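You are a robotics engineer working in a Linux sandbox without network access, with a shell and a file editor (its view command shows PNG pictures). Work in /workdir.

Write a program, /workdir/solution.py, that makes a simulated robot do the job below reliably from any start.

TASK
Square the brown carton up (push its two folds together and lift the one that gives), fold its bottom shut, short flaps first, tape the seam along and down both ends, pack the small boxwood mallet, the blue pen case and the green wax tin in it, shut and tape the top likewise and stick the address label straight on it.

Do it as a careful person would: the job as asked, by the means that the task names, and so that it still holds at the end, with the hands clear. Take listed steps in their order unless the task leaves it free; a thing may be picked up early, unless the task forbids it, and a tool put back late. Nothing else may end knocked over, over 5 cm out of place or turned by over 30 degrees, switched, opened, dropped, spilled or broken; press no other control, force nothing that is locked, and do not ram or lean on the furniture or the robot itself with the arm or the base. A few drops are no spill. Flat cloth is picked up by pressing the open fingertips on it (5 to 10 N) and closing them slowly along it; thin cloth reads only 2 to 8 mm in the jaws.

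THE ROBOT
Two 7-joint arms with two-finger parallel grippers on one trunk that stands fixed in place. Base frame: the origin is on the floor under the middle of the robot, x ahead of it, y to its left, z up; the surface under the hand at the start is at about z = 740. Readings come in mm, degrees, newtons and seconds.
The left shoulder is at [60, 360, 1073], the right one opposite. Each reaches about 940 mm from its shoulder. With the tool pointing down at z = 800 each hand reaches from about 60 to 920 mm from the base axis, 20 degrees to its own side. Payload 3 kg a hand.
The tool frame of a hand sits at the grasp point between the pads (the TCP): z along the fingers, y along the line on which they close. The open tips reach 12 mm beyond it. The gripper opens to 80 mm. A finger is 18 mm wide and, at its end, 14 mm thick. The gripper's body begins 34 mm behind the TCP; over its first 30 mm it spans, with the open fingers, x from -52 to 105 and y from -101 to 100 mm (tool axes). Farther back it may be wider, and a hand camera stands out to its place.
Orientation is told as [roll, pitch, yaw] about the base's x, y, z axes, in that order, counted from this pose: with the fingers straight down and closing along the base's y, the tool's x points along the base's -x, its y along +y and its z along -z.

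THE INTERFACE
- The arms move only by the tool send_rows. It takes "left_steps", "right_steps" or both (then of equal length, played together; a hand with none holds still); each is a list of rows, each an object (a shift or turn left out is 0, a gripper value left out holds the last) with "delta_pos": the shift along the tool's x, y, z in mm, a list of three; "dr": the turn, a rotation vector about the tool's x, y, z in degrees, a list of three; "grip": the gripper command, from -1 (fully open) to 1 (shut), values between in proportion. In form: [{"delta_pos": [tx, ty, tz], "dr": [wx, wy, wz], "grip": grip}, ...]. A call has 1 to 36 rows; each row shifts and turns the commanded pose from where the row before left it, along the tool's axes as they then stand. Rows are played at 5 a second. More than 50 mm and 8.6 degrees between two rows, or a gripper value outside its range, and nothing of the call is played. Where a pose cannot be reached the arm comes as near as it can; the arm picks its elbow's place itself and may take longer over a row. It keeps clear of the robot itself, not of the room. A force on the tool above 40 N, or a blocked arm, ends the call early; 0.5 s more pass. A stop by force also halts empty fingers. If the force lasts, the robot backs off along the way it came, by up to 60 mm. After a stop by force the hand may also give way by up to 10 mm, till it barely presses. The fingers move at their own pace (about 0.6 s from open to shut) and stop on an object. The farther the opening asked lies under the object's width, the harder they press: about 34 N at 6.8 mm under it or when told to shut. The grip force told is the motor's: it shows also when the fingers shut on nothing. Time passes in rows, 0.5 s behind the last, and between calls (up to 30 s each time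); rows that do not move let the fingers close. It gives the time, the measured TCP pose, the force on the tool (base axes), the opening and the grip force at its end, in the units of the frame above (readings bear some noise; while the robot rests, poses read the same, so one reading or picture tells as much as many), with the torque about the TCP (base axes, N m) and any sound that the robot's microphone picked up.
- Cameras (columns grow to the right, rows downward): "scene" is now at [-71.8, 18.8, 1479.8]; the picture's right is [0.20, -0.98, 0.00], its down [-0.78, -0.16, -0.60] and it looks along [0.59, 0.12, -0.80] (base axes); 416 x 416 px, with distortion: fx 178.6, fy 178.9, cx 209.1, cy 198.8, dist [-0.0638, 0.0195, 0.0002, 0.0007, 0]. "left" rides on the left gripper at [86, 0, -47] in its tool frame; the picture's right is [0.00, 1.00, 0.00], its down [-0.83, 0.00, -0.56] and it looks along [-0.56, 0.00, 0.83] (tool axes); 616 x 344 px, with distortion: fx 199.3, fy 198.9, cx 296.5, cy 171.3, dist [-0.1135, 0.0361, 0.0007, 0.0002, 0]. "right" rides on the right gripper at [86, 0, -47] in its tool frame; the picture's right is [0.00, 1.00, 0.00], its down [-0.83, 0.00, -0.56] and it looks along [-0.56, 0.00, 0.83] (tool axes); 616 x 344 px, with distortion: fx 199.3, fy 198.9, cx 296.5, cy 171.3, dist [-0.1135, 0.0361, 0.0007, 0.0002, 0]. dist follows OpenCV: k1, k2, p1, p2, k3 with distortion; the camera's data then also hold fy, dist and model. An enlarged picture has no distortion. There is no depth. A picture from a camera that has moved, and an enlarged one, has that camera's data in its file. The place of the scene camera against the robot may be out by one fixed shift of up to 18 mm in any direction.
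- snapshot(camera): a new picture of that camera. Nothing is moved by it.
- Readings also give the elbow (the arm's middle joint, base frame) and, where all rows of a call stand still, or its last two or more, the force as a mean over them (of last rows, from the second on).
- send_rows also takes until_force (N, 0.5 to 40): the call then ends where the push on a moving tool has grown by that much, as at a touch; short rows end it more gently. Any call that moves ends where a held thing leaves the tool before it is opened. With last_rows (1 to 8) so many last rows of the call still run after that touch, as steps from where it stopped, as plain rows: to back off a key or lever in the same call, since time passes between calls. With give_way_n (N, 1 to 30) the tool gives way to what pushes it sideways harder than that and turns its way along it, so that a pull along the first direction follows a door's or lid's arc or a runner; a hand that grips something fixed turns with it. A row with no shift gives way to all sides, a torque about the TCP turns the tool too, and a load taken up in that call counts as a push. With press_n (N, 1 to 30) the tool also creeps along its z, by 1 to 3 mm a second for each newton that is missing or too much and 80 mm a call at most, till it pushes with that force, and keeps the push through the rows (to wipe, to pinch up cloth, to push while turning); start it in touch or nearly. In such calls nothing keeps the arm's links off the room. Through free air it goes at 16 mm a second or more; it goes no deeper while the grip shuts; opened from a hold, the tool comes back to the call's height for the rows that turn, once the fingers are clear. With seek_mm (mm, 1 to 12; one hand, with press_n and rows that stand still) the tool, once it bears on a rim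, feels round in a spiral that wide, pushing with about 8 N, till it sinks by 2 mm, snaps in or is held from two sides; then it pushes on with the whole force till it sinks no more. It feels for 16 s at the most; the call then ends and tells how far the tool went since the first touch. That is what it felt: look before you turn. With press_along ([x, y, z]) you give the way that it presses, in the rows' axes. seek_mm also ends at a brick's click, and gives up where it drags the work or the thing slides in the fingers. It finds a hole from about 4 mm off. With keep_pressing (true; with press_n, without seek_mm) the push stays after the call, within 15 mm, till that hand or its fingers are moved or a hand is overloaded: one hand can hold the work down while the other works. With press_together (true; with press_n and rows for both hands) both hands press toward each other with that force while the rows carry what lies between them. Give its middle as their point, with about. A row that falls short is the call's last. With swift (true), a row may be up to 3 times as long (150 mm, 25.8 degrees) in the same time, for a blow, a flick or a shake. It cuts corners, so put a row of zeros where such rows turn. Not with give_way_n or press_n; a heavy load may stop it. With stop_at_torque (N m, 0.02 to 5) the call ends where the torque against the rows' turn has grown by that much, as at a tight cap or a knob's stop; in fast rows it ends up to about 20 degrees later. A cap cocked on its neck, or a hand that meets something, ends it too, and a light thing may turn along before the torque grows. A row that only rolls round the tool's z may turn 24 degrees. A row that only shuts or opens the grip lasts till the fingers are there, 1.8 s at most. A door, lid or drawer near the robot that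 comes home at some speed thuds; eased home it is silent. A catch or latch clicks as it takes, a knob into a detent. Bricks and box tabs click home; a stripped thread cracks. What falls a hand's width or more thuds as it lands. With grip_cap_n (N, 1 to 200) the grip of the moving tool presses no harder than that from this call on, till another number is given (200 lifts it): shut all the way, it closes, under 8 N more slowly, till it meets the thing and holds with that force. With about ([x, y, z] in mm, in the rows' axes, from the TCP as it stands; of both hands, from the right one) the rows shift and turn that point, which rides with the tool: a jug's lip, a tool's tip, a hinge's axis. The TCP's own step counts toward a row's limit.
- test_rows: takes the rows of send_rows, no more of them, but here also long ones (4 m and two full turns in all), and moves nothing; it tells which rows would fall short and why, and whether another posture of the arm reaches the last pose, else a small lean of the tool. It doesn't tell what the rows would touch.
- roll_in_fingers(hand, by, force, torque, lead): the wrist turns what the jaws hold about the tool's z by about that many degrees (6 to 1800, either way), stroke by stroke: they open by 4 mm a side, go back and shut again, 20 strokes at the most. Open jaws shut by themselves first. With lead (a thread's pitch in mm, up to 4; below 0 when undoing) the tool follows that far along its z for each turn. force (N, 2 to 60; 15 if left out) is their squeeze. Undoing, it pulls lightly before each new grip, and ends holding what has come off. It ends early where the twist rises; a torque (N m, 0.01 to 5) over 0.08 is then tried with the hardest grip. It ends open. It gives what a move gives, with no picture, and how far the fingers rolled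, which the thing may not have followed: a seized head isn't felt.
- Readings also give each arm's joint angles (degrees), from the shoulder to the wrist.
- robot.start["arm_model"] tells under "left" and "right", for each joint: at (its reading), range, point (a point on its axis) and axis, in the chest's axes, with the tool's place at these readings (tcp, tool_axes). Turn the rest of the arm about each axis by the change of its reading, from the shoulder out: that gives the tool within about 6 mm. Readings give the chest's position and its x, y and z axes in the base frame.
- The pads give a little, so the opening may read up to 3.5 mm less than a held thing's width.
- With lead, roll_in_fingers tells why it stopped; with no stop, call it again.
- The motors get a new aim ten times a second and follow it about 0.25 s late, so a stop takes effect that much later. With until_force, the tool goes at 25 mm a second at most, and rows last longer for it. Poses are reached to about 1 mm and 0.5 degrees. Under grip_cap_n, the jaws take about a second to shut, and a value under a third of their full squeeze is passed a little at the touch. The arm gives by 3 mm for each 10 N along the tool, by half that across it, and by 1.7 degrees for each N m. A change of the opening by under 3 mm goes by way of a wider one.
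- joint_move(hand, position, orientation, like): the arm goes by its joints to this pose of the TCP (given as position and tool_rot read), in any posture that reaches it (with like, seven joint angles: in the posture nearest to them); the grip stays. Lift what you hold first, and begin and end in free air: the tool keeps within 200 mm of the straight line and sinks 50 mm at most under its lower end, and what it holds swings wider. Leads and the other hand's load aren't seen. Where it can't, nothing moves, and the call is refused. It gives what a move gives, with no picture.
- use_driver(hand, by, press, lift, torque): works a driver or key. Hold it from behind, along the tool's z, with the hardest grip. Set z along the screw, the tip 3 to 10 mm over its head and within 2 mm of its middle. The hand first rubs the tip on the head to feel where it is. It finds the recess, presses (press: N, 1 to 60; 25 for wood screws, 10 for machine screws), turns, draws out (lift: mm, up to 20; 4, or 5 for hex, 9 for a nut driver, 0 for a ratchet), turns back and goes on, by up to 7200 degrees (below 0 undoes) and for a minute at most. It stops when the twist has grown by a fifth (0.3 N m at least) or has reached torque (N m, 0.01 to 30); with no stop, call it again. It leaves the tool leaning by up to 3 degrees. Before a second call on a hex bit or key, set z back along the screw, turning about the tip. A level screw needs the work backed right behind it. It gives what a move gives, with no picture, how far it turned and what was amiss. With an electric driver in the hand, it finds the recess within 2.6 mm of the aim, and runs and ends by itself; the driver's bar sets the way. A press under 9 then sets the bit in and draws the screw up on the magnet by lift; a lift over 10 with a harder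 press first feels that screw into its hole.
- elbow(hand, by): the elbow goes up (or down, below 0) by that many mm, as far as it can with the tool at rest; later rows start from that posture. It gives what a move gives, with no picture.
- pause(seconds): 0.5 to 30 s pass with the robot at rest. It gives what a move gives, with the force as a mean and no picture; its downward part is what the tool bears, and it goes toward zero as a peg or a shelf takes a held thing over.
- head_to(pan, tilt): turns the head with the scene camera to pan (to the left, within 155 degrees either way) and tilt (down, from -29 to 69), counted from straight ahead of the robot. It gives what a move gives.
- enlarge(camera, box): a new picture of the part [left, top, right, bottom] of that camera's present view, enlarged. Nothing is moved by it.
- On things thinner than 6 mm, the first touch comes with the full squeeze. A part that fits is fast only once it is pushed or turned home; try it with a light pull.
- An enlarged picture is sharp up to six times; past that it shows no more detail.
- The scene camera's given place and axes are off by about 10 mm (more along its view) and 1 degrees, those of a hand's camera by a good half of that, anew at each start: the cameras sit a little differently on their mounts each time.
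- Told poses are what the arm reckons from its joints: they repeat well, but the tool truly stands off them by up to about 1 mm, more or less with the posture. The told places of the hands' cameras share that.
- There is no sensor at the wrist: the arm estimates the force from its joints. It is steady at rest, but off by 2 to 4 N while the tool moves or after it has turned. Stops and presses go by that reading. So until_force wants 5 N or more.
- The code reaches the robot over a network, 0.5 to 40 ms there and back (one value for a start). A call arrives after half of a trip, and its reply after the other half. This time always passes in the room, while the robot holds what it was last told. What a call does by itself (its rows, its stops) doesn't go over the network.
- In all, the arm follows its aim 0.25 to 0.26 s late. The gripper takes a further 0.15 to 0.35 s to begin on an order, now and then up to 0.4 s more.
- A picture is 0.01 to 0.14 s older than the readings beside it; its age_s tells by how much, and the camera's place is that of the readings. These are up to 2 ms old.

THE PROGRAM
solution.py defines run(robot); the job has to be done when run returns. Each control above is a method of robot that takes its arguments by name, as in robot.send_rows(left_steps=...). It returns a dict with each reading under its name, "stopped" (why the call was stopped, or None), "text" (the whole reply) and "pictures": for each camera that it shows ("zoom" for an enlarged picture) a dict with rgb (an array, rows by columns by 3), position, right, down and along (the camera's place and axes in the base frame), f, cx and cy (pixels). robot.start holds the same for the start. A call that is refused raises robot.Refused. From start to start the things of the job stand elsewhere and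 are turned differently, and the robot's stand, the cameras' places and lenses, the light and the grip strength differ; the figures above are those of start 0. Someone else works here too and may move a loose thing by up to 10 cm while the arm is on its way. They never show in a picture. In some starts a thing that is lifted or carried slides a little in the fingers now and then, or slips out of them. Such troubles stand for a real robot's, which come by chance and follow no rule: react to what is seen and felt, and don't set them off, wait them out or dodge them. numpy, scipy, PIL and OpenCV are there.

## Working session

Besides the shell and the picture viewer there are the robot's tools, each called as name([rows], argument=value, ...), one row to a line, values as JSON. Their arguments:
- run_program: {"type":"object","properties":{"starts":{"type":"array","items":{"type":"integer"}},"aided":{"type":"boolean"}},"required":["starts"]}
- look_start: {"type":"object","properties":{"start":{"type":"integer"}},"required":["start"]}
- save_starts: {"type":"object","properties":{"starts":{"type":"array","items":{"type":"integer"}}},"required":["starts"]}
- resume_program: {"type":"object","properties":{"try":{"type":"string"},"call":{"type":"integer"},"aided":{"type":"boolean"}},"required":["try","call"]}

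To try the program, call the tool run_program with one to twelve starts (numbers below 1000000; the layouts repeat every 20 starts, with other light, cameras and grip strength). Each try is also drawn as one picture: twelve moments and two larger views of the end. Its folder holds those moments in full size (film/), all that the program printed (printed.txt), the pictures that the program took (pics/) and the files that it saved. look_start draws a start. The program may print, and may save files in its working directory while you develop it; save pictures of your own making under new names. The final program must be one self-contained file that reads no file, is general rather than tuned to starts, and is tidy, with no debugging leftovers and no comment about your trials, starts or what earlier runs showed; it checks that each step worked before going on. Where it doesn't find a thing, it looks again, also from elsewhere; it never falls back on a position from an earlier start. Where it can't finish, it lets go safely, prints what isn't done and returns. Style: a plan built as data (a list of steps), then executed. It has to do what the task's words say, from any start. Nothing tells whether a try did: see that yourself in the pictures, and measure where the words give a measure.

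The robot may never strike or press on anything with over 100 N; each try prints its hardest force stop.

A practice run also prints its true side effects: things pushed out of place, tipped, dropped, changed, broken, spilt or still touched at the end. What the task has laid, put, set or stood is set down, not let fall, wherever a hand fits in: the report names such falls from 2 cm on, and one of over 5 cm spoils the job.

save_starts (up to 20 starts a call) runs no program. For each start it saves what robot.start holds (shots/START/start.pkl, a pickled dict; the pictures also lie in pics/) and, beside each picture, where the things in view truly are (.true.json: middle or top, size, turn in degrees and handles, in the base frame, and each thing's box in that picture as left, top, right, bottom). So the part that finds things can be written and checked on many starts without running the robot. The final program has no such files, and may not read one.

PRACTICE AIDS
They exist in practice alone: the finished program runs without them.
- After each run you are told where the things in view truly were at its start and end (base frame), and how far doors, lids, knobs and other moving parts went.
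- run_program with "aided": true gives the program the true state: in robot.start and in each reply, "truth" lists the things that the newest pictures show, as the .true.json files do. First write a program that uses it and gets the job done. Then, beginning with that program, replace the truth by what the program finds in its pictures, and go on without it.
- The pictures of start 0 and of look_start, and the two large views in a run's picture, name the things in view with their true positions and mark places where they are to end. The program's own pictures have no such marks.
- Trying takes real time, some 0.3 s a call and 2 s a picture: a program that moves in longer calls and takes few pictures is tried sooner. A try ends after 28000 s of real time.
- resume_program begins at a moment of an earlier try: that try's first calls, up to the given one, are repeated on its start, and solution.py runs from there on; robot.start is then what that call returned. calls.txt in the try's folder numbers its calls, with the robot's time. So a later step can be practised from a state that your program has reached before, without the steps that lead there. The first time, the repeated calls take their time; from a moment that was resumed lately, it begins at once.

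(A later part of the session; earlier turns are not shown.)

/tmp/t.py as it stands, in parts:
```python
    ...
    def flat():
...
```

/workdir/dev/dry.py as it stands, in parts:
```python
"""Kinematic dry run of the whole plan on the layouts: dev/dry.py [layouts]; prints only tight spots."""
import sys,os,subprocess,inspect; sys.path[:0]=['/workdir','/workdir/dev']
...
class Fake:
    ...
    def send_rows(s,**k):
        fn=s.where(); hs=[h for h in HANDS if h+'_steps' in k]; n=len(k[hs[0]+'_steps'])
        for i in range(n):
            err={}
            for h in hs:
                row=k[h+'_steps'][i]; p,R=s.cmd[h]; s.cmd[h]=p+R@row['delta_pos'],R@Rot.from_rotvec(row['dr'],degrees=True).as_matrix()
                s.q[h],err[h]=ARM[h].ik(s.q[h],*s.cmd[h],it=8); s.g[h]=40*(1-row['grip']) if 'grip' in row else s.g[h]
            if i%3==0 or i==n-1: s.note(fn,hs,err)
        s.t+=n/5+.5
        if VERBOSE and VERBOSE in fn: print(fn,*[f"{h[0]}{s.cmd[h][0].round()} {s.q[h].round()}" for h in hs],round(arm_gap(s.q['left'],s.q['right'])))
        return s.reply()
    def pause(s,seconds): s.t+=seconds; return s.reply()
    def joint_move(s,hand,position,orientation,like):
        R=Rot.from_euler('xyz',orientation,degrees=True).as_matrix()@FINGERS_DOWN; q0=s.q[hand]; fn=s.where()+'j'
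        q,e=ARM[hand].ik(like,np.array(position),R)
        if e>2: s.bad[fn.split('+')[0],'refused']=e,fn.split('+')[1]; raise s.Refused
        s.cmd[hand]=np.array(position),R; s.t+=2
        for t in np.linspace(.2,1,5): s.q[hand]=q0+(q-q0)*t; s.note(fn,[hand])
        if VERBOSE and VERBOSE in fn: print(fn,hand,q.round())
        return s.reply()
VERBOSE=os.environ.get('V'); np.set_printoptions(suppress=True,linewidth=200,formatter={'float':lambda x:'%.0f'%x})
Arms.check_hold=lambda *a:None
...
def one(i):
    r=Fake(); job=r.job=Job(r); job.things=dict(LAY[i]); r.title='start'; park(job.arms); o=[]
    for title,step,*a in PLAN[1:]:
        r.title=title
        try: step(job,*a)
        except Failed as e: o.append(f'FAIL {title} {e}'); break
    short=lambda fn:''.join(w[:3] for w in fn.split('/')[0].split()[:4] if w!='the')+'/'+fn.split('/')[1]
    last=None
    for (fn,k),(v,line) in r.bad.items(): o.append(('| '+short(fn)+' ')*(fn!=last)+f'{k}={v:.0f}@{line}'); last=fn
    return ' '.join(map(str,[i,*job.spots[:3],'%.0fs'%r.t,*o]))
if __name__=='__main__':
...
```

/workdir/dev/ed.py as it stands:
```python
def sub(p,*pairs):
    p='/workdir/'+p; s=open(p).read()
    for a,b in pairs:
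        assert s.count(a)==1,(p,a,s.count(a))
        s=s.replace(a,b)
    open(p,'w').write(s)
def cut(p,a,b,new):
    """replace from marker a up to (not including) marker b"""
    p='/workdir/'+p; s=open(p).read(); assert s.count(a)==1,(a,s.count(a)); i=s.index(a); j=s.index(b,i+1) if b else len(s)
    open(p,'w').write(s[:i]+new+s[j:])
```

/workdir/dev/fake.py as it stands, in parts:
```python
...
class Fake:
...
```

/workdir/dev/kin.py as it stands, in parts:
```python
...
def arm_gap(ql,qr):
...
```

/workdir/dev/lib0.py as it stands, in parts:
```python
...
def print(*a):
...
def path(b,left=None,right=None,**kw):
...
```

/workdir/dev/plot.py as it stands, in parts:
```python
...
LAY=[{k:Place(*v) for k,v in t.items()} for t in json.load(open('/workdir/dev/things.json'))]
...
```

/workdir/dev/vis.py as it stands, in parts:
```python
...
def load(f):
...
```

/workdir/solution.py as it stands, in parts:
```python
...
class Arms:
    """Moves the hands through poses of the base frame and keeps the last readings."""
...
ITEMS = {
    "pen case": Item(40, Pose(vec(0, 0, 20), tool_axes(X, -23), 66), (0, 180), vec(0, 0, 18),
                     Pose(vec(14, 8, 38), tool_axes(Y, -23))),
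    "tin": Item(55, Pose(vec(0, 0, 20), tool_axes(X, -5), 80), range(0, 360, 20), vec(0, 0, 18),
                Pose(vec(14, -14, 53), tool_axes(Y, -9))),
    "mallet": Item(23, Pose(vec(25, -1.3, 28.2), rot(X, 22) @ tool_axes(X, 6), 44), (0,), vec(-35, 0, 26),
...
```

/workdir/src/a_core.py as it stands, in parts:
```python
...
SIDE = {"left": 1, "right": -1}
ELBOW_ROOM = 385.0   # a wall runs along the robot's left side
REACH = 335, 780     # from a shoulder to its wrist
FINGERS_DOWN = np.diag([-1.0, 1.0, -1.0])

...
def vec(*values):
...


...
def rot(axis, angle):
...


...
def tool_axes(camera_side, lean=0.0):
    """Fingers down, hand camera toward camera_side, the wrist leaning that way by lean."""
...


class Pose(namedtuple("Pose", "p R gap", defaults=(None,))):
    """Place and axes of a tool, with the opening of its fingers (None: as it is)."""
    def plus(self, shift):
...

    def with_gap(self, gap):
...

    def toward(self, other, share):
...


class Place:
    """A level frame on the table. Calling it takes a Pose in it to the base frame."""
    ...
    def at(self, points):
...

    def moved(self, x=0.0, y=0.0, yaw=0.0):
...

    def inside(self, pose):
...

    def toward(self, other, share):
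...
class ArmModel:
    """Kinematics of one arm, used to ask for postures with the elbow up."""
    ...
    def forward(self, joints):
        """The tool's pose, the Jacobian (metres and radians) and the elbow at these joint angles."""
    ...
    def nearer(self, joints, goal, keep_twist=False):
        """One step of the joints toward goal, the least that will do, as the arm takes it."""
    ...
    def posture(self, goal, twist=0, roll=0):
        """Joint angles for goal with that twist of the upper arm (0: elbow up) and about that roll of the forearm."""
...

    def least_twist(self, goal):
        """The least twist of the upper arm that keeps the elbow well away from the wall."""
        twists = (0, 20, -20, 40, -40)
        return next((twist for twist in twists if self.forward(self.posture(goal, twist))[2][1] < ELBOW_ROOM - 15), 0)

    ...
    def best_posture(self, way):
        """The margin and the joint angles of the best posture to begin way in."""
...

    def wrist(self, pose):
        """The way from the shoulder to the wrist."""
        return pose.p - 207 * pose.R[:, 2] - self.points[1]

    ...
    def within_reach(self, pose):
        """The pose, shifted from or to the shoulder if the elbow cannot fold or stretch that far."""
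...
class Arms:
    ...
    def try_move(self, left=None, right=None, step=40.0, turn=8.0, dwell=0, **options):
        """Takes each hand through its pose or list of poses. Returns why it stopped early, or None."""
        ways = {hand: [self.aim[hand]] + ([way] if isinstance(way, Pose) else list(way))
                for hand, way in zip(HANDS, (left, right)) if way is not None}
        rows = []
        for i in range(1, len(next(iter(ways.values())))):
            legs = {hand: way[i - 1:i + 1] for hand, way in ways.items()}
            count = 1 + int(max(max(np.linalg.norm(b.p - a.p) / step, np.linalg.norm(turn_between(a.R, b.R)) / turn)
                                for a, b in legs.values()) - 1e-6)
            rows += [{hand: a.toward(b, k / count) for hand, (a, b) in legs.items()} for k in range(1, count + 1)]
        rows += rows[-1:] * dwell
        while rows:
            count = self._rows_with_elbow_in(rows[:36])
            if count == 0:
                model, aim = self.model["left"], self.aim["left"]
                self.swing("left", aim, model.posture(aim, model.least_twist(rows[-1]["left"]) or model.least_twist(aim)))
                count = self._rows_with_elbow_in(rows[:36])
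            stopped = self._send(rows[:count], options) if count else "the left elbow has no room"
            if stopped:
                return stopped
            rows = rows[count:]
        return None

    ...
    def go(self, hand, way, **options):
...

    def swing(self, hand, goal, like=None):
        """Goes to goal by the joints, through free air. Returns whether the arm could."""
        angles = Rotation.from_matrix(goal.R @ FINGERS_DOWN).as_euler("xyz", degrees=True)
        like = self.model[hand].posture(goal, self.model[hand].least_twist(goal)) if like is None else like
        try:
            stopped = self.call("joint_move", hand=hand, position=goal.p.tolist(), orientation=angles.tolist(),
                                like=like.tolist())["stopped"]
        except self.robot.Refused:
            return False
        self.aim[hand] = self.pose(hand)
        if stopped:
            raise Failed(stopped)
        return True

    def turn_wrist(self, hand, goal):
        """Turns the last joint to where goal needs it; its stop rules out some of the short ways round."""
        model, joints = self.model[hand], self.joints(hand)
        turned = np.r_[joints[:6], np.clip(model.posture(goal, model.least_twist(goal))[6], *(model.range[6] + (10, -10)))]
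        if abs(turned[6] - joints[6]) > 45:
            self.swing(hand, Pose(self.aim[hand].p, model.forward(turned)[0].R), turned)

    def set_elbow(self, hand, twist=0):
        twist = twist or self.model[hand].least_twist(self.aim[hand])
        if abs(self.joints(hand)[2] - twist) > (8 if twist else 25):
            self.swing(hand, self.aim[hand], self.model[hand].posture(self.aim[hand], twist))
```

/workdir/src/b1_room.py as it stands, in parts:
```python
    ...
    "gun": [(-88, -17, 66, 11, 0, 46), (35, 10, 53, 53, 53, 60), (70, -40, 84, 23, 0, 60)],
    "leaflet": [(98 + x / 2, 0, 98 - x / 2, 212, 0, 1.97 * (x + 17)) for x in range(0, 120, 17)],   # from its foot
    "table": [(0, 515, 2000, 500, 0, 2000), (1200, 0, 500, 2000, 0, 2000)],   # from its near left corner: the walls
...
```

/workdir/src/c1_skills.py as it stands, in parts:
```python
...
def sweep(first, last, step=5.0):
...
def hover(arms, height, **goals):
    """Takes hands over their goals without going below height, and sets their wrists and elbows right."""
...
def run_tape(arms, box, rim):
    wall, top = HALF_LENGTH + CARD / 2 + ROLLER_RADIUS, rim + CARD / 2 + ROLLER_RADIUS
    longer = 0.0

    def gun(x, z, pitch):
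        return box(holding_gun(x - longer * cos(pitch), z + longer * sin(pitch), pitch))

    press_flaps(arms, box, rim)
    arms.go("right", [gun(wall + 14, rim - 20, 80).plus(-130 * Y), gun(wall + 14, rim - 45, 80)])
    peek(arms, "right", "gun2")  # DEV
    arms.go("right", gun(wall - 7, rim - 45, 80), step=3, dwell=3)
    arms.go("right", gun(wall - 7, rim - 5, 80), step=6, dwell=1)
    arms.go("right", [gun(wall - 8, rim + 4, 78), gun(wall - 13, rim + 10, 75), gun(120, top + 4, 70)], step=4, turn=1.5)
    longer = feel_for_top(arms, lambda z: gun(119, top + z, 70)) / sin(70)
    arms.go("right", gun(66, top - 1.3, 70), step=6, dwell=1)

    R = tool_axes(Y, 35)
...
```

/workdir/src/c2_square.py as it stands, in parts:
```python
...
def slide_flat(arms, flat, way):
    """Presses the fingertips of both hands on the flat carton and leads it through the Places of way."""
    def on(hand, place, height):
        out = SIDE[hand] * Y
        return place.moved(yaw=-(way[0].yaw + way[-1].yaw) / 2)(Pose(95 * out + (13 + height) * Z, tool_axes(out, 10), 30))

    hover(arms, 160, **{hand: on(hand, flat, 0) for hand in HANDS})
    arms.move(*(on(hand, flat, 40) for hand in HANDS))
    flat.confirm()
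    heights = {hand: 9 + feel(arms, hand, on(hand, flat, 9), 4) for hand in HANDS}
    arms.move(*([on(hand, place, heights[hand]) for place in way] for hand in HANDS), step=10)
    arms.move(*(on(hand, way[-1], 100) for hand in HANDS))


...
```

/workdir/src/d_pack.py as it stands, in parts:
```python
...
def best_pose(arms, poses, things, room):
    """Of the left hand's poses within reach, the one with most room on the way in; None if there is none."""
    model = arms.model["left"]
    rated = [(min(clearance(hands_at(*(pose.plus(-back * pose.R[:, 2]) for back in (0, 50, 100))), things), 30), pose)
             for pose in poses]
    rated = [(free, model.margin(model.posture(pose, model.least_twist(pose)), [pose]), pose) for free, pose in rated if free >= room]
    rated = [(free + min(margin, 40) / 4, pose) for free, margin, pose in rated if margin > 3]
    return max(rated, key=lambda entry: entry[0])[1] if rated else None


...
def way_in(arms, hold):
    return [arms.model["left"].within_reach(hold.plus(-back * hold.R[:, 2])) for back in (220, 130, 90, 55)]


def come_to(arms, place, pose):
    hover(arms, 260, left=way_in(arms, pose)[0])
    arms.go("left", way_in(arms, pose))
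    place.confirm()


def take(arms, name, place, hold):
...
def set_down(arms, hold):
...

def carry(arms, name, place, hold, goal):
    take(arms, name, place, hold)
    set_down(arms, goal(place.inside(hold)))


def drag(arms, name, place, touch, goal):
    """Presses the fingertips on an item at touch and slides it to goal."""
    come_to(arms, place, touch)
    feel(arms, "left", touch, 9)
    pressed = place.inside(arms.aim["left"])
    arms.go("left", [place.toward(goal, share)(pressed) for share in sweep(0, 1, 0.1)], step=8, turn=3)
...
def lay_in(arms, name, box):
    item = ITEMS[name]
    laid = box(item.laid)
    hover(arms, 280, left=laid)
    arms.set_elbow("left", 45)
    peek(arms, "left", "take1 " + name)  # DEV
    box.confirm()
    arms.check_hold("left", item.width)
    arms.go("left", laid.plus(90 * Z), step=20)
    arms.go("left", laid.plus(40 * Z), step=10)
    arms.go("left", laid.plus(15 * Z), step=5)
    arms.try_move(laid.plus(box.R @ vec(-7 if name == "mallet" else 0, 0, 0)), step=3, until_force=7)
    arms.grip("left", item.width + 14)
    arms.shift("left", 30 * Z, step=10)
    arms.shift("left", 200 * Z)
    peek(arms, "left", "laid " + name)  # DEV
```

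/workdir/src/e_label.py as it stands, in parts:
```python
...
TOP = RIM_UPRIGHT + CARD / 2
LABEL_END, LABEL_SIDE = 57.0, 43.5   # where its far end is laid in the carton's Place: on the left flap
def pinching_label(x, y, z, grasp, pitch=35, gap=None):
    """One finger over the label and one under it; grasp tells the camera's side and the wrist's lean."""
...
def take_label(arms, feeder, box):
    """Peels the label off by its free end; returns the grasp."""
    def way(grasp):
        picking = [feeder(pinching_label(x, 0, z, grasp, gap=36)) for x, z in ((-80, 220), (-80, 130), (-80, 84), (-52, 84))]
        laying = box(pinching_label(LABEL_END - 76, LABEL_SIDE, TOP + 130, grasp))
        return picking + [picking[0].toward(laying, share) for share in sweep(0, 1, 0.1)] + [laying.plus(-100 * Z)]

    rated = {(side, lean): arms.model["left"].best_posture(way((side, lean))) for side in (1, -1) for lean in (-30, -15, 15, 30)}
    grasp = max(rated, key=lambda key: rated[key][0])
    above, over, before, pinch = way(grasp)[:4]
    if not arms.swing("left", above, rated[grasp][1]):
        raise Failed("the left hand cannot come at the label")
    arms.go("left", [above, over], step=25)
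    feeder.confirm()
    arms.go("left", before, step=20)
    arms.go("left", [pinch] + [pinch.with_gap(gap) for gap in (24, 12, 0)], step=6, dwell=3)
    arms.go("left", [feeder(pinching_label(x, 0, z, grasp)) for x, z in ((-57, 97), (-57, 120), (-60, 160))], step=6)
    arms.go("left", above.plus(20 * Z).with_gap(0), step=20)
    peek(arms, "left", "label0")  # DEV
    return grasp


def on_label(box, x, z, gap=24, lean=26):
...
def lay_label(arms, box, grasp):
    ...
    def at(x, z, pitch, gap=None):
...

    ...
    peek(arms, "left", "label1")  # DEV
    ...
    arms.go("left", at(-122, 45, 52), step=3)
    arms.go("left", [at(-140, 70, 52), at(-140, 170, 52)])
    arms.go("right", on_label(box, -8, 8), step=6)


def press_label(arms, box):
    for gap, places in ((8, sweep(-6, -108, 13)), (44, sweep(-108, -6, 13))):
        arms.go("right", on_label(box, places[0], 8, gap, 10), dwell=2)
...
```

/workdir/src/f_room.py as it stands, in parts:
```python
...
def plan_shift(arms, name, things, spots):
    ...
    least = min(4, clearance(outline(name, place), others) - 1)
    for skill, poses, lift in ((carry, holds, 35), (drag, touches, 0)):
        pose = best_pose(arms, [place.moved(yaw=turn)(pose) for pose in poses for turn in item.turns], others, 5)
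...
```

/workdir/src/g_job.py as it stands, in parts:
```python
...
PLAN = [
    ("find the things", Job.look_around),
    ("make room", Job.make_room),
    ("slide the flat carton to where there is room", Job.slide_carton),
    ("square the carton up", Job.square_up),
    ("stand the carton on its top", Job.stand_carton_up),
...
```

```bash
cd /workdir && python3 - <<'E'
import sys; sys.path.insert(0,'dev')
from ed import *
sub('dev/dry.py',("round(arm_gap(s.q['left'],s.q['right'])))\n        return","round(arm_gap(s.q['left'],s.q['right'])),flush=True)\n        return"),("print(fn,hand,q.round())","print(fn.split('/')[1],hand,q.round(),flush=True)"),("print(fn,*[f","print(fn.split('/')[1],*[f"),
("    for title,step,*a in PLAN[1:]:\n        r.title=title\n","    for title,step,*a in PLAN[1:]:\n        r.title=title\n        if ONLY and title!='make room' and not any(k in title for k in ONLY.split(',')):\n            job.box=job.spots.work\n            if 'slide' in title: job.things['flat carton']=job.spots.flat\n            if 'square' in title or 'pack' in title: job.things.pop(a[0] if a else 'flat carton')\n            continue\n"),
("VERBOSE=os.environ.get('V');","VERBOSE=os.environ.get('V'); ONLY=os.environ.get('ONLY'); import warnings; warnings.simplefilter('ignore');"))
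E
cat > dev/dry <<'E'
#!/bin/bash
cd /workdir; OMP_NUM_THREADS=1 python3 dev/dry.py "$@" 2>&1 | cut -c1-${W:-500}
E
chmod +x dev/dry; ONLY=stick V=stick dev/dry 5 8; python3 - <<'E'
import json
for i,t in enumerate(json.load(open('/workdir/dev/things.json'))): print(i,[round(v) for v in t['feeder']],round(t['table'][1]),end='; ')
E
```

```text
take_label+10j left [2 25 30 114 -85 70 22]
take_label+12 l[667 180 870] [5 36 27 112 -92 70 30] 299
take_label+14 l[667 180 824] [6 42 25 110 -95 71 33] 325
take_label+15 l[694 186 824] [5 44 25 105 -96 70 31] 335
take_label+16 l[686 184 900] [3 34 27 110 -91 70 26] 292
take_label+17 l[667 180 980] [1 23 31 114 -84 70 20] 256
lay_label+5 l[528 33 938] [13 23 39 123 -83 75 29] 168
lay_label+7 l[509 33 889] [10 27 41 122 -74 70 18] 172
lay_label+8j right [16 -37 -12 145 -8 71 -149]
lay_label+8 r[633 33 1000] [30 51 -0 49 13 102 -150] 86
lay_label+9 r[596 34 868] [33 48 -0 74 14 81 -153] 37
lay_label+10 r[596 34 856] [33 49 -0 74 14 80 -153] 39
lay_label+11 l[509 33 889] [10 27 41 122 -74 70 18] 39
lay_label+12 l[485 33 891] [10 25 42 125 -72 70 19] 56
lay_label+13 l[467 33 1016] [4 6 49 127 -56 70 4] -26
lay_label+14 r[596 34 868] [33 48 -0 74 14 81 -153] -19
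park+6 l[467 33 1035] [4 3 50 126 -53 70 2] -33
park+6 l[420 350 1120] [-9 -36 9 145 6 71 -1] 196
press_label+2 r[594 34 867] [38 38 -3 92 9 58 -150] 172
press_label+3 r[530 34 865] [41 30 -3 106 10 52 -148] 162
press_label+3 r[492 34 865] [43 26 -2 113 10 48 -146] 164
press_label+2 r[492 34 867] [43 26 -2 113 10 49 -146] 163
press_label+3 r[556 34 865] [40 33 -3 101 9 54 -149] 164
press_label+3 r[594 34 865] [38 38 -3 92 9 58 -150] 173
park+6 r[594 34 1035] [38 27 -4 84 8 77 -148] 170
park+6 l[420 350 1120] [-8 -36 8 145 5 71 -5] r[420 -350 1120] [22 -37 -17 145 -11 72 -141] 455
5 (470,-90,0) (490,-120,0) (550,-10,0) 86s | stilabon/lay_label gap=-26@13 | stilabon/park gap=-33@6
take_label+10j left [0 -6 0 149 -167 24 -118]
take_label+12 l[544 357 870] [90 -53 -105 153 -164 51 -171] 578
take_label+14j left [2 8 0 150 -170 38 -114]
take_label+14 l[544 357 824] [-78 30 72 151 -164 49 -145] 575
take_label+15j left [2 17 0 148 -171 45 -112]
take_label+15 l[568 343 824] [-61 29 60 146 -164 49 -141] 569
take_label+16j left [4 19 0 144 -168 43 -113]
take_label+16 l[561 347 900] [-80 26 76 149 -160 40 -147] 559
take_label+17 l[544 357 980] [-115 24 111 151 -152 28 -153] 536
lay_label+5 l[448 104 938] [-95 -5 146 143 -74 61 -147] 238
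lay_label+7 l[429 104 889] [-99 -9 147 143 -60 50 -162] 235
lay_label+8j right [16 -37 -12 145 -8 71 -144]
lay_label+8 r[554 104 1000] [36 42 3 65 14 93 -143] 91
lay_label+9 r[516 104 868] [38 43 4 83 15 74 -145] 38
lay_label+10 r[516 104 856] [38 44 4 83 15 73 -146] 39
lay_label+11 l[429 104 889] [-99 -9 147 143 -60 50 -162] 39
lay_label+12 l[405 104 891] [-97 -7 148 146 -60 52 -160] 59
lay_label+13 l[387 104 1016] [-95 15 151 145 -57 73 -171] -13
lay_label+14 r[516 104 868] [38 43 4 83 15 74 -145] -8
park+6j left [55 -13 0 146 -52 67 -174]
park+6 l[387 104 1035] [56 -15 0 145 -51 69 -176] -17
park+6 l[390 124 1042] [54 -18 -2 146 -47 69 -174] -14
park+6j left [31 -19 20 147 -42 65 -179]
park+6 l[401 206 1070] [27 -29 10 149 -27 66 -174] -32
park+6j left [15 -30 20 149 -21 64 -178]
park+6 l[420 350 1120] [3 -36 -1 145 -1 70 -170] 108
press_label+2 r[514 104 867] [44 35 0 98 8 55 -141] 109
press_label+3 r[450 104 865] [47 29 1 109 9 49 -138] 123
press_label+3 r[412 104 865] [49 25 2 115 9 46 -136] 114
press_label+2 r[412 104 867] [49 25 2 115 9 46 -136] 114
press_label+3 r[476 104 865] [46 31 1 105 9 51 -139] 117
press_label+3 r[514 104 865] [44 35 0 98 8 55 -141] 110
park+6 r[514 104 1035] [44 24 -0 90 7 74 -139] 101
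park+6 l[420 350 1120] [3 -36 -1 145 -1 70 -169] r[420 -350 1120] [22 -37 -17 145 -11 72 -131] 463
8 (360,-10,0) (400,-120,0) (470,60,0) 128s | makroo/set_down lJ4=0@2 | stilabon/take_label lJ5=-7@15j elbow=-231@12 lmiss=-67@14 ltable=-64@12 | stilabon/lay_label elbow=-80@5 gap=-13@13 | stilabon/park gap=-32@6j
```

```bash
cd /workdir && cat > /tmp/l1.py <<'E'
import sys; sys.path[:0]=['/workdir','/workdir/dev']
from plot import *
import pickle
from multiprocessing import Pool
st=pickle.load(open('/workdir/shots/0/start.pkl','rb'))
m=ArmModel(st['arm_model']['left'],vec(0,0,1073),np.eye(3))
W={0:(540,-20,0),2:(510,30,8),3:(550,-40,0),8:(470,60,0),11:(470,60,8),15:(480,50,0),18:(540,-10,0),9:(570,-10,0),12:(550,-10,0),17:(530,-10,0)}
def one(i):
    feeder=LAY[i]['feeder']; box=Place(*W[i])
    def way(grasp):
        picking = [feeder(pinching_label(x, 0, z, grasp, gap=36)) for x, z in ((-80, 220), (-80, 130), (-80, 84), (-52, 84))]
        laying = box(pinching_label(LABEL_END - 76, LABEL_SIDE, TOP + 130, grasp))
        return picking + [picking[0].toward(laying, share) for share in sweep(0, 1, 0.1)] + [laying.plus(-100 * Z)]
    o=f'{i} {feeder}'
    for side in(1,-1):
        o+=' |'
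        for lean in(-45,-30,-15,15,30,45):
            w=way((side,lean)); r,q=m.best_posture(w); r1,q1=m.best_posture(w[:5]); o+=f' {r:.0f}/{r1:.0f}'
    return o
for l in Pool(2).imap(one,W): print(l)
E
OMP_NUM_THREADS=1 python3 /tmp/l1.py
```

```text
0 (569,236,-0) | 26/26 19/19 17/17 -22/-13 -20/-16 -20/-20 | 26/26 19/19 17/17 -23/-13 -20/13 8/14
2 (549,286,-15) | 10/10 9/9 0/0 -47/-41 -44/-30 -27/-21 | 10/10 9/9 0/0 -37/11 -31/7 -17/-17
3 (646,288,-17) | 27/27 21/21 -4/-4 -68/-22 -28/-12 -10/-10 | 27/27 21/21 -4/-4 -57/27 -12/19 7/33
8 (613,317,-30) | 17/17 -7/-7 -97/2 -51/-26 -41/-17 -22/-14 | 17/17 -7/-7 -98/2 -46/-0 -13/15 6/40
11 (562,294,-17) | 12/12 12/12 -6/-6 -45/-34 -52/-28 -30/-19 | 12/12 12/12 -6/-6 -34/13 -29/-0 -9/-9
15 (588,331,4) | 22/22 17/17 17/17 -40/-1 -42/-26 -24/-19 | 22/22 17/17 17/17 -49/-1 -15/15 -8/-8
18 (655,322,-4) | 31/31 28/28 13/13 -36/-12 -33/-12 -10/-8 | 31/31 28/28 13/13 -58/15 -11/18 10/27
9 (751,279,29) | 47/47 53/55 45/48 16/21 -16/-9 -2/-0 | 45/45 52/52 45/48 16/21 -13/-9 1/1
12 (679,288,-22) | 32/32 12/12 -16/-10 -33/-14 -30/-10 -9/-7 | 32/32 12/12 -16/-10 -50/34 -10/35 11/44
17 (620,162,-23) | 29/29 28/28 8/8 -44/-15 -34/-11 -12/-9 | 29/29 28/28 8/8 -47/20 -13/28 8/32
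```

```bash
cd /workdir && cp -r src dev/bak_3 && python3 - <<'E'
import sys; sys.path.insert(0,'dev')
from ed import *
cut('src/a_core.py','    def least_twist(self','    def wrist(self','''    def margins(self, joints, way):
        """How far the arm, led from joints through way, is at each pose from its limits, straight joints and the wall."""
        margins = []
        for pose in way:
            joints = self.nearer(self.nearer(joints, pose), pose)
            reached, _, elbow = self.forward(joints)
            limits = [*(joints - self.range[:, 0]), *(self.range[:, 1] - joints), abs(joints[5]), joints[3] - 35,
                      ELBOW_ROOM - elbow[1]]
            margins.append(min(limits) - np.linalg.norm(reached.p - pose.p))
        return np.array(margins)

    def best_posture(self, way, twists=TWISTS, rolls=(0,)):
        """The least margin and the joint angles of the best posture to begin way in; earlier twists are preferred."""
        rated = []
        for rank, twist in enumerate(twists):
            for roll in rolls:
                joints = self.posture(way[0], twist, roll)
                margins = self.margins(joints, way)
                if margins.min() > 12:
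                    return margins.min(), joints
                rated.append((np.cumprod(margins > 0).sum(), margins.min() - rank, margins.min(), joints))
        return max(rated, key=lambda entry: entry[:2])[2:]

''')
sub('src/a_core.py',('REACH = 335, 780     # from a shoulder to its wrist\n','REACH = 340, 780     # from a shoulder to its wrist\nTWISTS, ROLLS = (0, 20, -20, 40, -40, 60, -60), (0, -130, 130)   # of the upper arm and of the forearm\n'),
('''                model, aim = self.model["left"], self.aim["left"]
                self.swing("left", aim, model.posture(aim, model.least_twist(rows[-1]["left"]) or model.least_twist(aim)))
''','''                way = [self.aim["left"]] + [row["left"] for row in rows]
                self.swing("left", way[0], self.model["left"].best_posture(way, rolls=ROLLS)[1])
'''),
('def swing(self, hand, goal, like=None):','def swing(self, hand, goal, like=None):'),
('self.model[hand].posture(goal, self.model[hand].least_twist(goal)) if like','self.model[hand].best_posture([goal])[1] if like'),
('model.posture(goal, model.least_twist(goal))[6]','model.best_posture([goal])[1][6]'))
s=open('src/a_core.py').read(); s=s[:s.index('    def set_elbow')]+'''    def set_elbow(self, hand, way=(), twists=TWISTS):
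        """Changes the arm's posture, if another one is clearly better for going on through way."""
        model, way = self.model[hand], [self.aim[hand], *way]
        margin, joints = model.best_posture(way, twists)
        if (abs(self.joints(hand)[2] - joints[2]) > (25 if twists is TWISTS else 8)
                or model.margins(self.joints(hand), way).min() < min(margin, 12) - 4):
            self.swing(hand, way[0], joints)
'''
open('src/a_core.py','w').write(s)
sub('src/d_pack.py',('model.margin(model.posture(pose, model.least_twist(pose)), [pose])','model.best_posture(way_in(arms, pose)[::3] + [pose], TWISTS[:5])[0]'),
('''    return [arms.model["left"].within_reach(hold.plus(-back * hold.R[:, 2])) for back in (220, 130, 90, 55)]''',
'''    """Poses along the fingers' line toward hold. The first is far enough from the wall for the hand to turn."""
    top, *rest = (hold.plus(-back * hold.R[:, 2]) for back in (230, 130, 90, 55))
    return [arms.model["left"].within_reach(pose) for pose in (top.plus(min(0, 390 - top.p[1]) * Y), *rest)]'''),
('''    arms.go("left", way_in(arms, pose))
    place''','''    arms.set_elbow("left", way_in(arms, pose) + [pose])
    arms.go("left", way_in(arms, pose))
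    place'''),
('arms.set_elbow("left", 45)','arms.set_elbow("left", [laid.plus(100 * Z), laid], (45, 35, 55))'))
sub('src/c2_square.py',('(13 + height) * Z, tool_axes(out, 10)','(14 + height) * Z, tool_axes(out, 16)'))
sub('src/c1_skills.py',('gun(wall + 14, rim - 20, 80).plus(-130 * Y)','gun(wall + 14, rim + 35, 80).plus(-130 * Y)'))
sub('src/e_label.py',('''    rated = {(side, lean): arms.model["left"].best_posture(way((side, lean))) for side in (1, -1) for lean in (-30, -15, 15, 30)}
    grasp = max(rated, key=lambda key: rated[key][0])
''','''    rated = {(side, lean): arms.model["left"].best_posture(way((side, lean)), rolls=ROLLS) for lean in (-30, -43) for side in (1, -1)}
    grasp = max(rated, key=lambda key: min(rated[key][0], 12))
'''),
('''    arms.go("left", [at(-140, 70, 52), at(-140, 170, 52)])
    arms.go("right", on_label(box, -8, 8), step=6)
''','''    arms.go("left", [at(-140, 62, 52), at(-140, 75, 52).plus(60 * Y)])
    arms.go("right", on_label(box, -8, 8), step=6)
    arms.go("right", on_label(box, 10, 150))
'''),
('''def press_label(arms, box):
''','''def press_label(arms, box):
'''))
E
grep -n "least_twist\|\.margin(" src/*.py; ONLY=stick V=stick dev/dry 8 | head -18
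```

```text
8 (360,-10,0) (400,-120,0) (470,60,0) 2s FAIL make room there is no room to take the mallet
```

```bash
cd /workdir && python3 - <<'E'
import sys; sys.path.insert(0,'dev')
from ed import *
sub('src/d_pack.py',('model.best_posture(way_in(arms, pose)[::3] + [pose], TWISTS[:5])[0]','model.best_posture([pose], TWISTS[:5])[0]'),
('''def carry(arms, name, place, hold, goal):
    take(arms, name, place, hold)
    set_down(arms, goal(place.inside(hold)))
''','''def carry(arms, name, place, hold, goal):
    take(arms, name, place, hold)
    set_down(arms, goal(place.inside(hold)))


def carry_high(arms, name, place, hold, goal):
    take(arms, name, place, hold)
    arms.go("left", [way_in(arms, pose.with_gap(0))[1] for pose in (hold, goal(place.inside(hold)))], step=20)
    set_down(arms, goal(place.inside(hold)))
'''))
sub('src/f_room.py',('((carry, holds, 35), (drag, touches, 0))','((carry, holds, 35), (drag, touches, 0), (carry_high, holds, 105))'))
sub('src/e_label.py',('arms.go("right", on_label(box, 10, 150))','arms.go("right", [on_label(box, 10, 40), on_label(box, 10, 70).plus(-160 * Y)])'))
E
time dev/dry
```

```text
0 (450,-70,20) (470,-150,0) (540,-20,0) 707s | tapbot/run_tape rJ4=3@35 | pacpencas/lay_in lHtable=-1@3j | taptop/run_tape rJ4=3@35
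1 (550,-160,0) (550,-170,0) (570,-10,0) 728s
2 (360,10,0) (440,-110,0) (510,30,8) 746s | makroo/set_down lJ4=1@3 | makroo/come_to lJ7=2@1 | sliflacar/slide_flat gap=-24@10 | sliflacar/feel gap=-19@5
3 (420,-110,-10) (480,-170,0) (550,-40,0) 2s FAIL make room there is no room to take the tin
4 (550,-110,0) (550,-110,0) (570,-10,0) 693s
5 (470,-90,0) (490,-120,0) (550,-10,0) 704s
6 (470,-110,0) (490,-140,0) (550,-10,8) 715s
7 (410,-20,-10) (450,-100,0) (500,20,8) 736s | tapbot/run_tape rJ4=2@35 | taptop/run_tape rJ4=2@35
8 (360,-10,0) (400,-120,0) (470,60,0) 746s | makroo/set_down lJ4=1@2 | sliflacar/slide_flat gap=-3@10 | sliflacar/feel gap=2@2 | pactin/come_to lJ7=0@1
9 (550,-120,0) (550,-130,0) (570,-10,0) 714s | makroo/drag lHfeeder=5@5
10 (550,-130,-20) (550,-130,0) (570,-10,0) 693s
11 (340,-80,10) (420,-110,0) (470,60,8) 742s | tapbot/run_tape rJ4=3@35 | sprlontop/park elbow=4@6 | pacpencas/take lHfeeder=4@4
12 (450,-40,-20) (490,-150,0) (550,-10,0) 729s
13 (450,-70,20) (470,-160,0) (540,-20,0) 717s | tapbot/run_tape rJ4=3@35 | taptop/run_tape rJ4=3@35
14 (550,-100,-20) (550,-140,0) (570,-10,0) 713s
15 (420,-50,-10) (400,-90,0) (480,50,0) 707s | sliflacar/slide_flat gap=3@10 | sliflacar/feel gap=3@5
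16 (450,-130,-20) (450,-160,0) (540,-30,0) 728s | tapbot/run_tape rJ4=2@35 | pacpencas/come_to ltable=14@1j | pacpencas/pack ltable=15@6 | pacpencas/lay_in ltable=15@3j lHtable=-4@3j | taptop/run_tape rJ4=2@35
17 (340,-70,10) (400,-170,0) (530,-10,0) 713s | sliflacar/park rJ4=2@6 rJ3=2@6 | tapbot/run_tape rJ4=2@35 | taptop/run_tape rleaflet=9@8 rHleaflet=0@8 rJ4=2@35
18 (450,-60,-20) (490,-110,0) (540,-10,0) 700s | sliflacar/slide_flat gap=5@10 | pacpencas/come_to lJ7=1@1 lmiss=-4@3 elbow=1@3 | pacpencas/pack lJ7=0@6 | pacpencas/lay_in lJ7=0@3
19 (450,-150,-20) (470,-200,0) (560,-60,0) 680s | tapbot/run_tape rJ4=3@35 | taptop/run_tape rJ4=3@35
real	3m41.761s
user	7m8.671s
sys	0m0.452s
```

```bash
cd /workdir && sed -i 's/390 - top.p\[1\]/375 - top.p[1]/' src/d_pack.py && ONLY=slide V=slide dev/dry 2; ONLY="pack the pen" V="pack the pen" dev/dry 18 | head -8; cat /tmp/p1.py
```

```text
slide_flat+6j left [2 -36 0 145 -0 70 -81]
slide_flat+6j right [16 -37 -12 145 -8 71 -84]
slide_flat+6 l[377 106 900] [29 -7 11 159 39 21 -83] r[385 -84 900] [45 -4 -4 156 34 22 -83] 72
slide_flat+7 l[377 106 794] [29 16 16 151 72 7 -115] r[385 -84 794] [43 17 2 148 69 12 -115] -6
feel+2 l[377 106 767] [26 22 19 147 83 4 -127] -7
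feel+5 l[377 106 766] [26 23 19 147 83 4 -127] -6
feel+5 l[377 106 764] [25 23 20 146 84 4 -128] -6
feel+2 r[385 -84 767] [41 22 5 145 78 10 -124] -19
feel+5 r[385 -84 766] [41 23 5 144 78 10 -124] -19
feel+5 r[385 -84 764] [41 23 5 144 79 10 -125] -19
slide_flat+10 l[364 105 764] [25 22 21 148 83 4 -131] r[356 -85 764] [40 22 10 146 92 6 -130] -22
slide_flat+11 l[364 105 854] [31 1 13 158 51 15 -98] r[356 -85 854] [45 2 3 158 53 13 -91] 38
park+6 l[364 105 1035] [25 -29 11 155 26 48 -74] r[356 -85 1035] [36 -28 3 155 20 43 -62] 126
park+6 l[373 146 1049] [21 -32 8 155 21 53 -77] r[367 -129 1049] [33 -32 1 155 15 50 -64] 185
park+6 l[420 350 1120] [7 -36 -5 145 -3 71 -95] r[420 -350 1120] [17 -37 -13 145 -8 71 -84] 462
park+6j left [2 -36 0 145 -0 70 -98]
2 (360,10,0) (440,-110,0) (510,30,8) 78s | makroo/set_down lJ4=1@3 | makroo/come_to lJ7=2@1 | sliflacar/slide_flat gap=-24@10 | sliflacar/feel gap=-19@5
come_to+1j left [1 -36 0 145 0 70 -199]
come_to+1 l[467 379 1000] [1 -27 -5 165 7 19 -198] 502
come_to+2j left [-2 -27 0 165 12 19 -201]
come_to+3 l[479 373 880] [89 -6 -89 165 16 -8 -206] 512
come_to+3j left [11 2 0 155 82 -1 100]
come_to+3 l[493 368 811] [16 18 -8 140 127 3 55] 436
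take+2 l[515 365 760] [20 29 -13 133 134 7 49] 408
take+3 l[515 365 760] [20 29 -13 133 134 7 49] 408
import sys,time,pickle; sys.path.insert(0,'/workdir/dev')
from plot import *
from fake import Fake
from multiprocessing import Pool
arms=Arms(Fake())
def one(i):
    th=dict(LAY[i]); t=time.time(); im=canvas(i,th); o=[i]
    try:
        s=choose_spots(arms,th); fx=without(th,'flat carton',*ITEMS)
        o+=[*s[:3],[round(clearance(p,fx)) for p in choose_spots.parts]]
        draw(im,'open carton',s.work); draw(im,'flat carton',s.flat,(255,0,255)); cv2.polylines(im,[px(s.lying.at(tube_corners(90)[[0,1,3,2]]))],True,(0,200,0))
        for n in list(ITEMS)[::-1]:
            if not is_ready(arms,n,th,s,7):
                sk,pose,goal=plan_shift(arms,n,th,s); o+=[n[:3],sk.__name__,f'{th[n]}>{goal}']; cv2.arrowedLine(im,*px([th[n].p,goal.p]).tolist(),(0,0,0)); th[n]=goal; draw(im,n,goal)
    except Failed as e: o.append(e)
    return im,o+['%.0fs'%(time.time()-t)]
R=Pool(2).map(one,[int(a) for a in sys.argv[1:]] or range(20))
for im,o in R: print(*o)
save([r[0] for r in R])
```

```bash
cd /workdir && python3 - <<'E'
import sys; sys.path.insert(0,'dev')
from ed import *
sub('src/d_pack.py',('model.best_posture([pose], TWISTS[:5])[0]','model.best_posture(way_in(arms, pose)[1:] + [pose], TWISTS[:3])[0]'))
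sub('src/c2_square.py',('''        out = SIDE[hand] * Y
        return place.moved(yaw=-(way[0].yaw + way[-1].yaw) / 2)(Pose(95 * out + (14 + height) * Z, tool_axes(out, 16), 30))
''','''        R = rot(Y, forward) @ tool_axes(SIDE[hand] * Y, 10)
        return place.moved(yaw=-(way[0].yaw + way[-1].yaw) / 2)(Pose(vec(0, SIDE[hand] * 95, 13 + 0.45 * forward + height), R, 30))
'''),('''    hover(arms, 160, **{hand: on(hand, flat, 0)''','''    forward = np.interp(min(flat.x, way[-1].x), [360, 460], [14, 0])   # keeps the wrists bent close to the trunk
    hover(arms, 160, **{hand: on(hand, flat, 0)'''))
sub('src/b1_room.py',('1.97 * (x + 17)) for x in range(0, 120, 17)','1.97 * (x + 12)) for x in range(0, 130, 12)'))
E
: > /tmp/e.py; dev/mk /tmp/e.py; OMP_NUM_THREADS=1 python3 /tmp/p1.py 3 8 18 2 11 0 13 16| cut -c1-250
```

```text
3 (420,-110,-10) (480,-170,0) (550,-40,0) [23, 53, 23, 20, 78] there is no room to take the tin 18s
8 (360,-10,0) (400,-120,0) (470,60,0) [22, 24, 16, 16, 48] mal carry (288,272,79)>(310,390,64) pen drag (470,288,-85)>(483,369,-70) 12s
18 (450,-60,-20) (490,-110,0) (540,-10,0) [22, 37, 23, 23, 70] pen carry (515,365,-8)>(498,388,-8) 3s
2 (360,10,0) (440,-110,0) (490,40,0) [12, 21, 16, 20, 55] there is no room to take the mallet 10s
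11 (340,-80,10) (420,-110,0) (470,60,8) [12, 26, 19, 49, 53] tin carry (627,93,0)>(807,154,0) pen carry (441,261,60)>(412,370,45) 12s
0 (450,-70,20) (470,-150,0) (520,-30,8) [15, 20, 15, 24, 47] tin carry (384,210,-0)>(384,230,-0) pen drag (462,256,-88)>(460,316,-88) 8s
13 (450,-70,20) (470,-160,0) (540,-20,0) [12, 21, 15, 24, 36] tin drag (459,176,0)>(418,256,0) 18s
16 (450,-130,-20) (450,-160,0) (540,-30,0) [25, 64, 24, 23, 95] tin drag (624,106,-0)>(505,247,-0) pen drag (632,258,85)>(617,320,85) 9s
```

View /workdir/view/a.png

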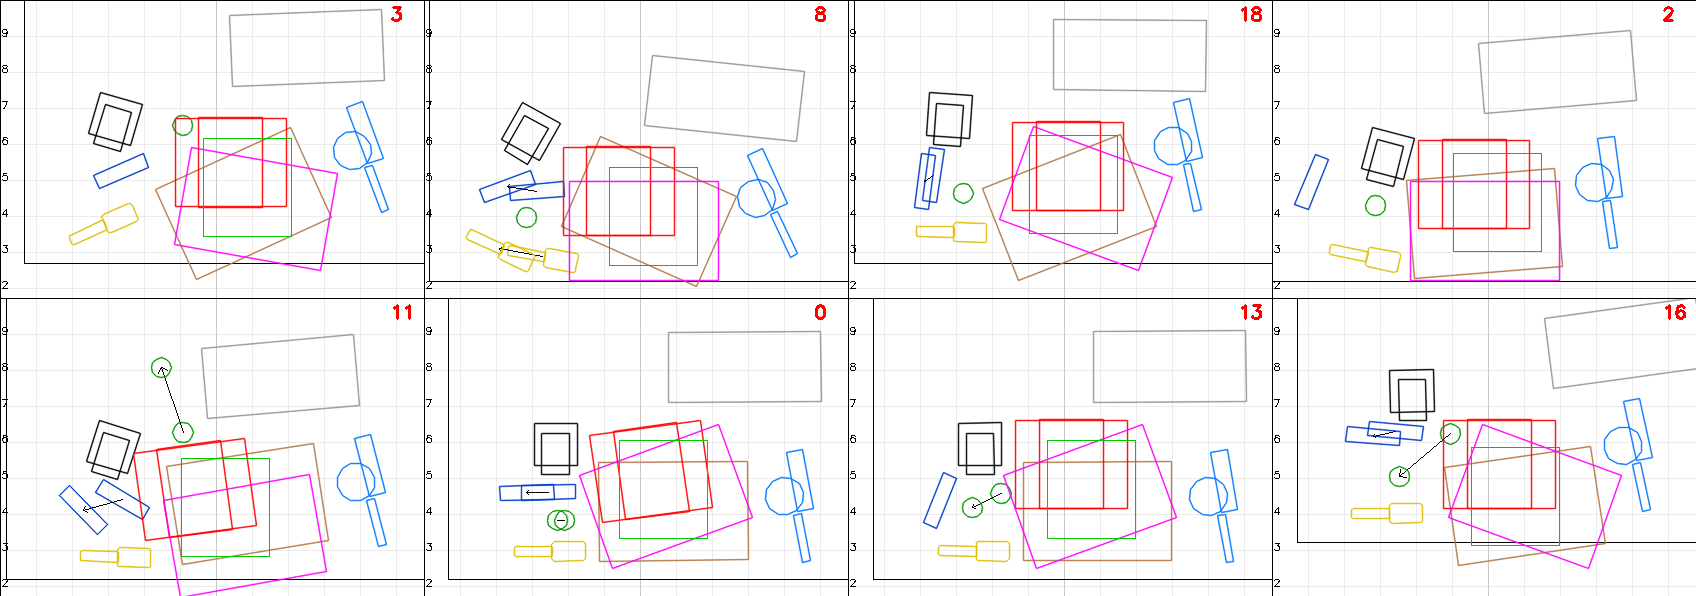

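```bash
cd /workdir && cat > /tmp/l2.py <<'E'
import sys; sys.path[:0]=['/workdir','/workdir/dev']
from plot import *
import solution as so
from fake import Fake
arms=Arms(Fake()); m=arms.model['left']; np.set_printoptions(suppress=True,linewidth=200,formatter={'float':lambda x:'%.0f'%x})
for i in (2,8,0):
  pose=LAY[i]['mallet'](ITEMS['mallet'].hold)
  for r in(340,360):
    so.REACH=r,780; w=way_in(arms,pose)+[pose]
    print(i,r,[p.p for p in w],*[m.margins(m.posture(w[0],t),w) for t in(0,20,-20)],m.posture(w[1]),m.posture(w[3]))
E
python3 /tmp/l2.py | sed 's/array//g'
```

```text
2 340 [([386, 375, 980]), ([347, 372, 888]), ([332, 371, 851]), ([318, 370, 819]), ([297, 369, 768])] [25 13 10 8 6] [25 13 10 8 -6] [-10 -2 7 8 6] [-3 -12 0 161 1 54 -104] [-2 -2 0 166 1 38 -104]
2 360 [([386, 375, 980]), ([347, 372, 888]), ([338, 371, 851]), ([334, 371, 819]), ([297, 369, 768])] [25 13 11 11 6] [25 13 11 11 -6] [-10 -2 9 11 6] [-3 -12 0 161 1 54 -104] [-2 0 0 163 1 39 -104]
8 340 [([382, 305, 980]), ([344, 301, 888]), ([329, 300, 851]), ([315, 299, 819]), ([294, 297, 768])] [23 13 10 8 7] [25 13 10 8 6] [-13 3 10 8 7] [9 -12 0 161 7 53 -95] [11 -1 0 166 10 38 -97]
8 360 [([382, 305, 980]), ([344, 301, 888]), ([335, 299, 851]), ([330, 296, 819]), ([294, 297, 768])] [23 13 11 11 7] [25 13 12 11 6] [-13 3 11 11 7] [9 -12 0 161 7 53 -95] [11 1 0 163 10 39 -97]
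0 340 [([384, 301, 980]), ([347, 291, 888]), ([332, 287, 851]), ([319, 283, 819]), ([299, 277, 768])] [23 13 11 9 8] [24 13 11 9 7] [-14 4 10 9 8] [9 -11 0 161 12 52 -89] [13 -1 0 165 18 37 -92]
0 360 [([384, 301, 980]), ([347, 291, 888]), ([338, 286, 851]), ([333, 281, 819]), ([299, 277, 768])] [23 13 12 11 8] [24 13 12 11 7] [-14 4 11 11 8] [9 -11 0 161 12 52 -89] [13 1 0 163 17 38 -92]
```

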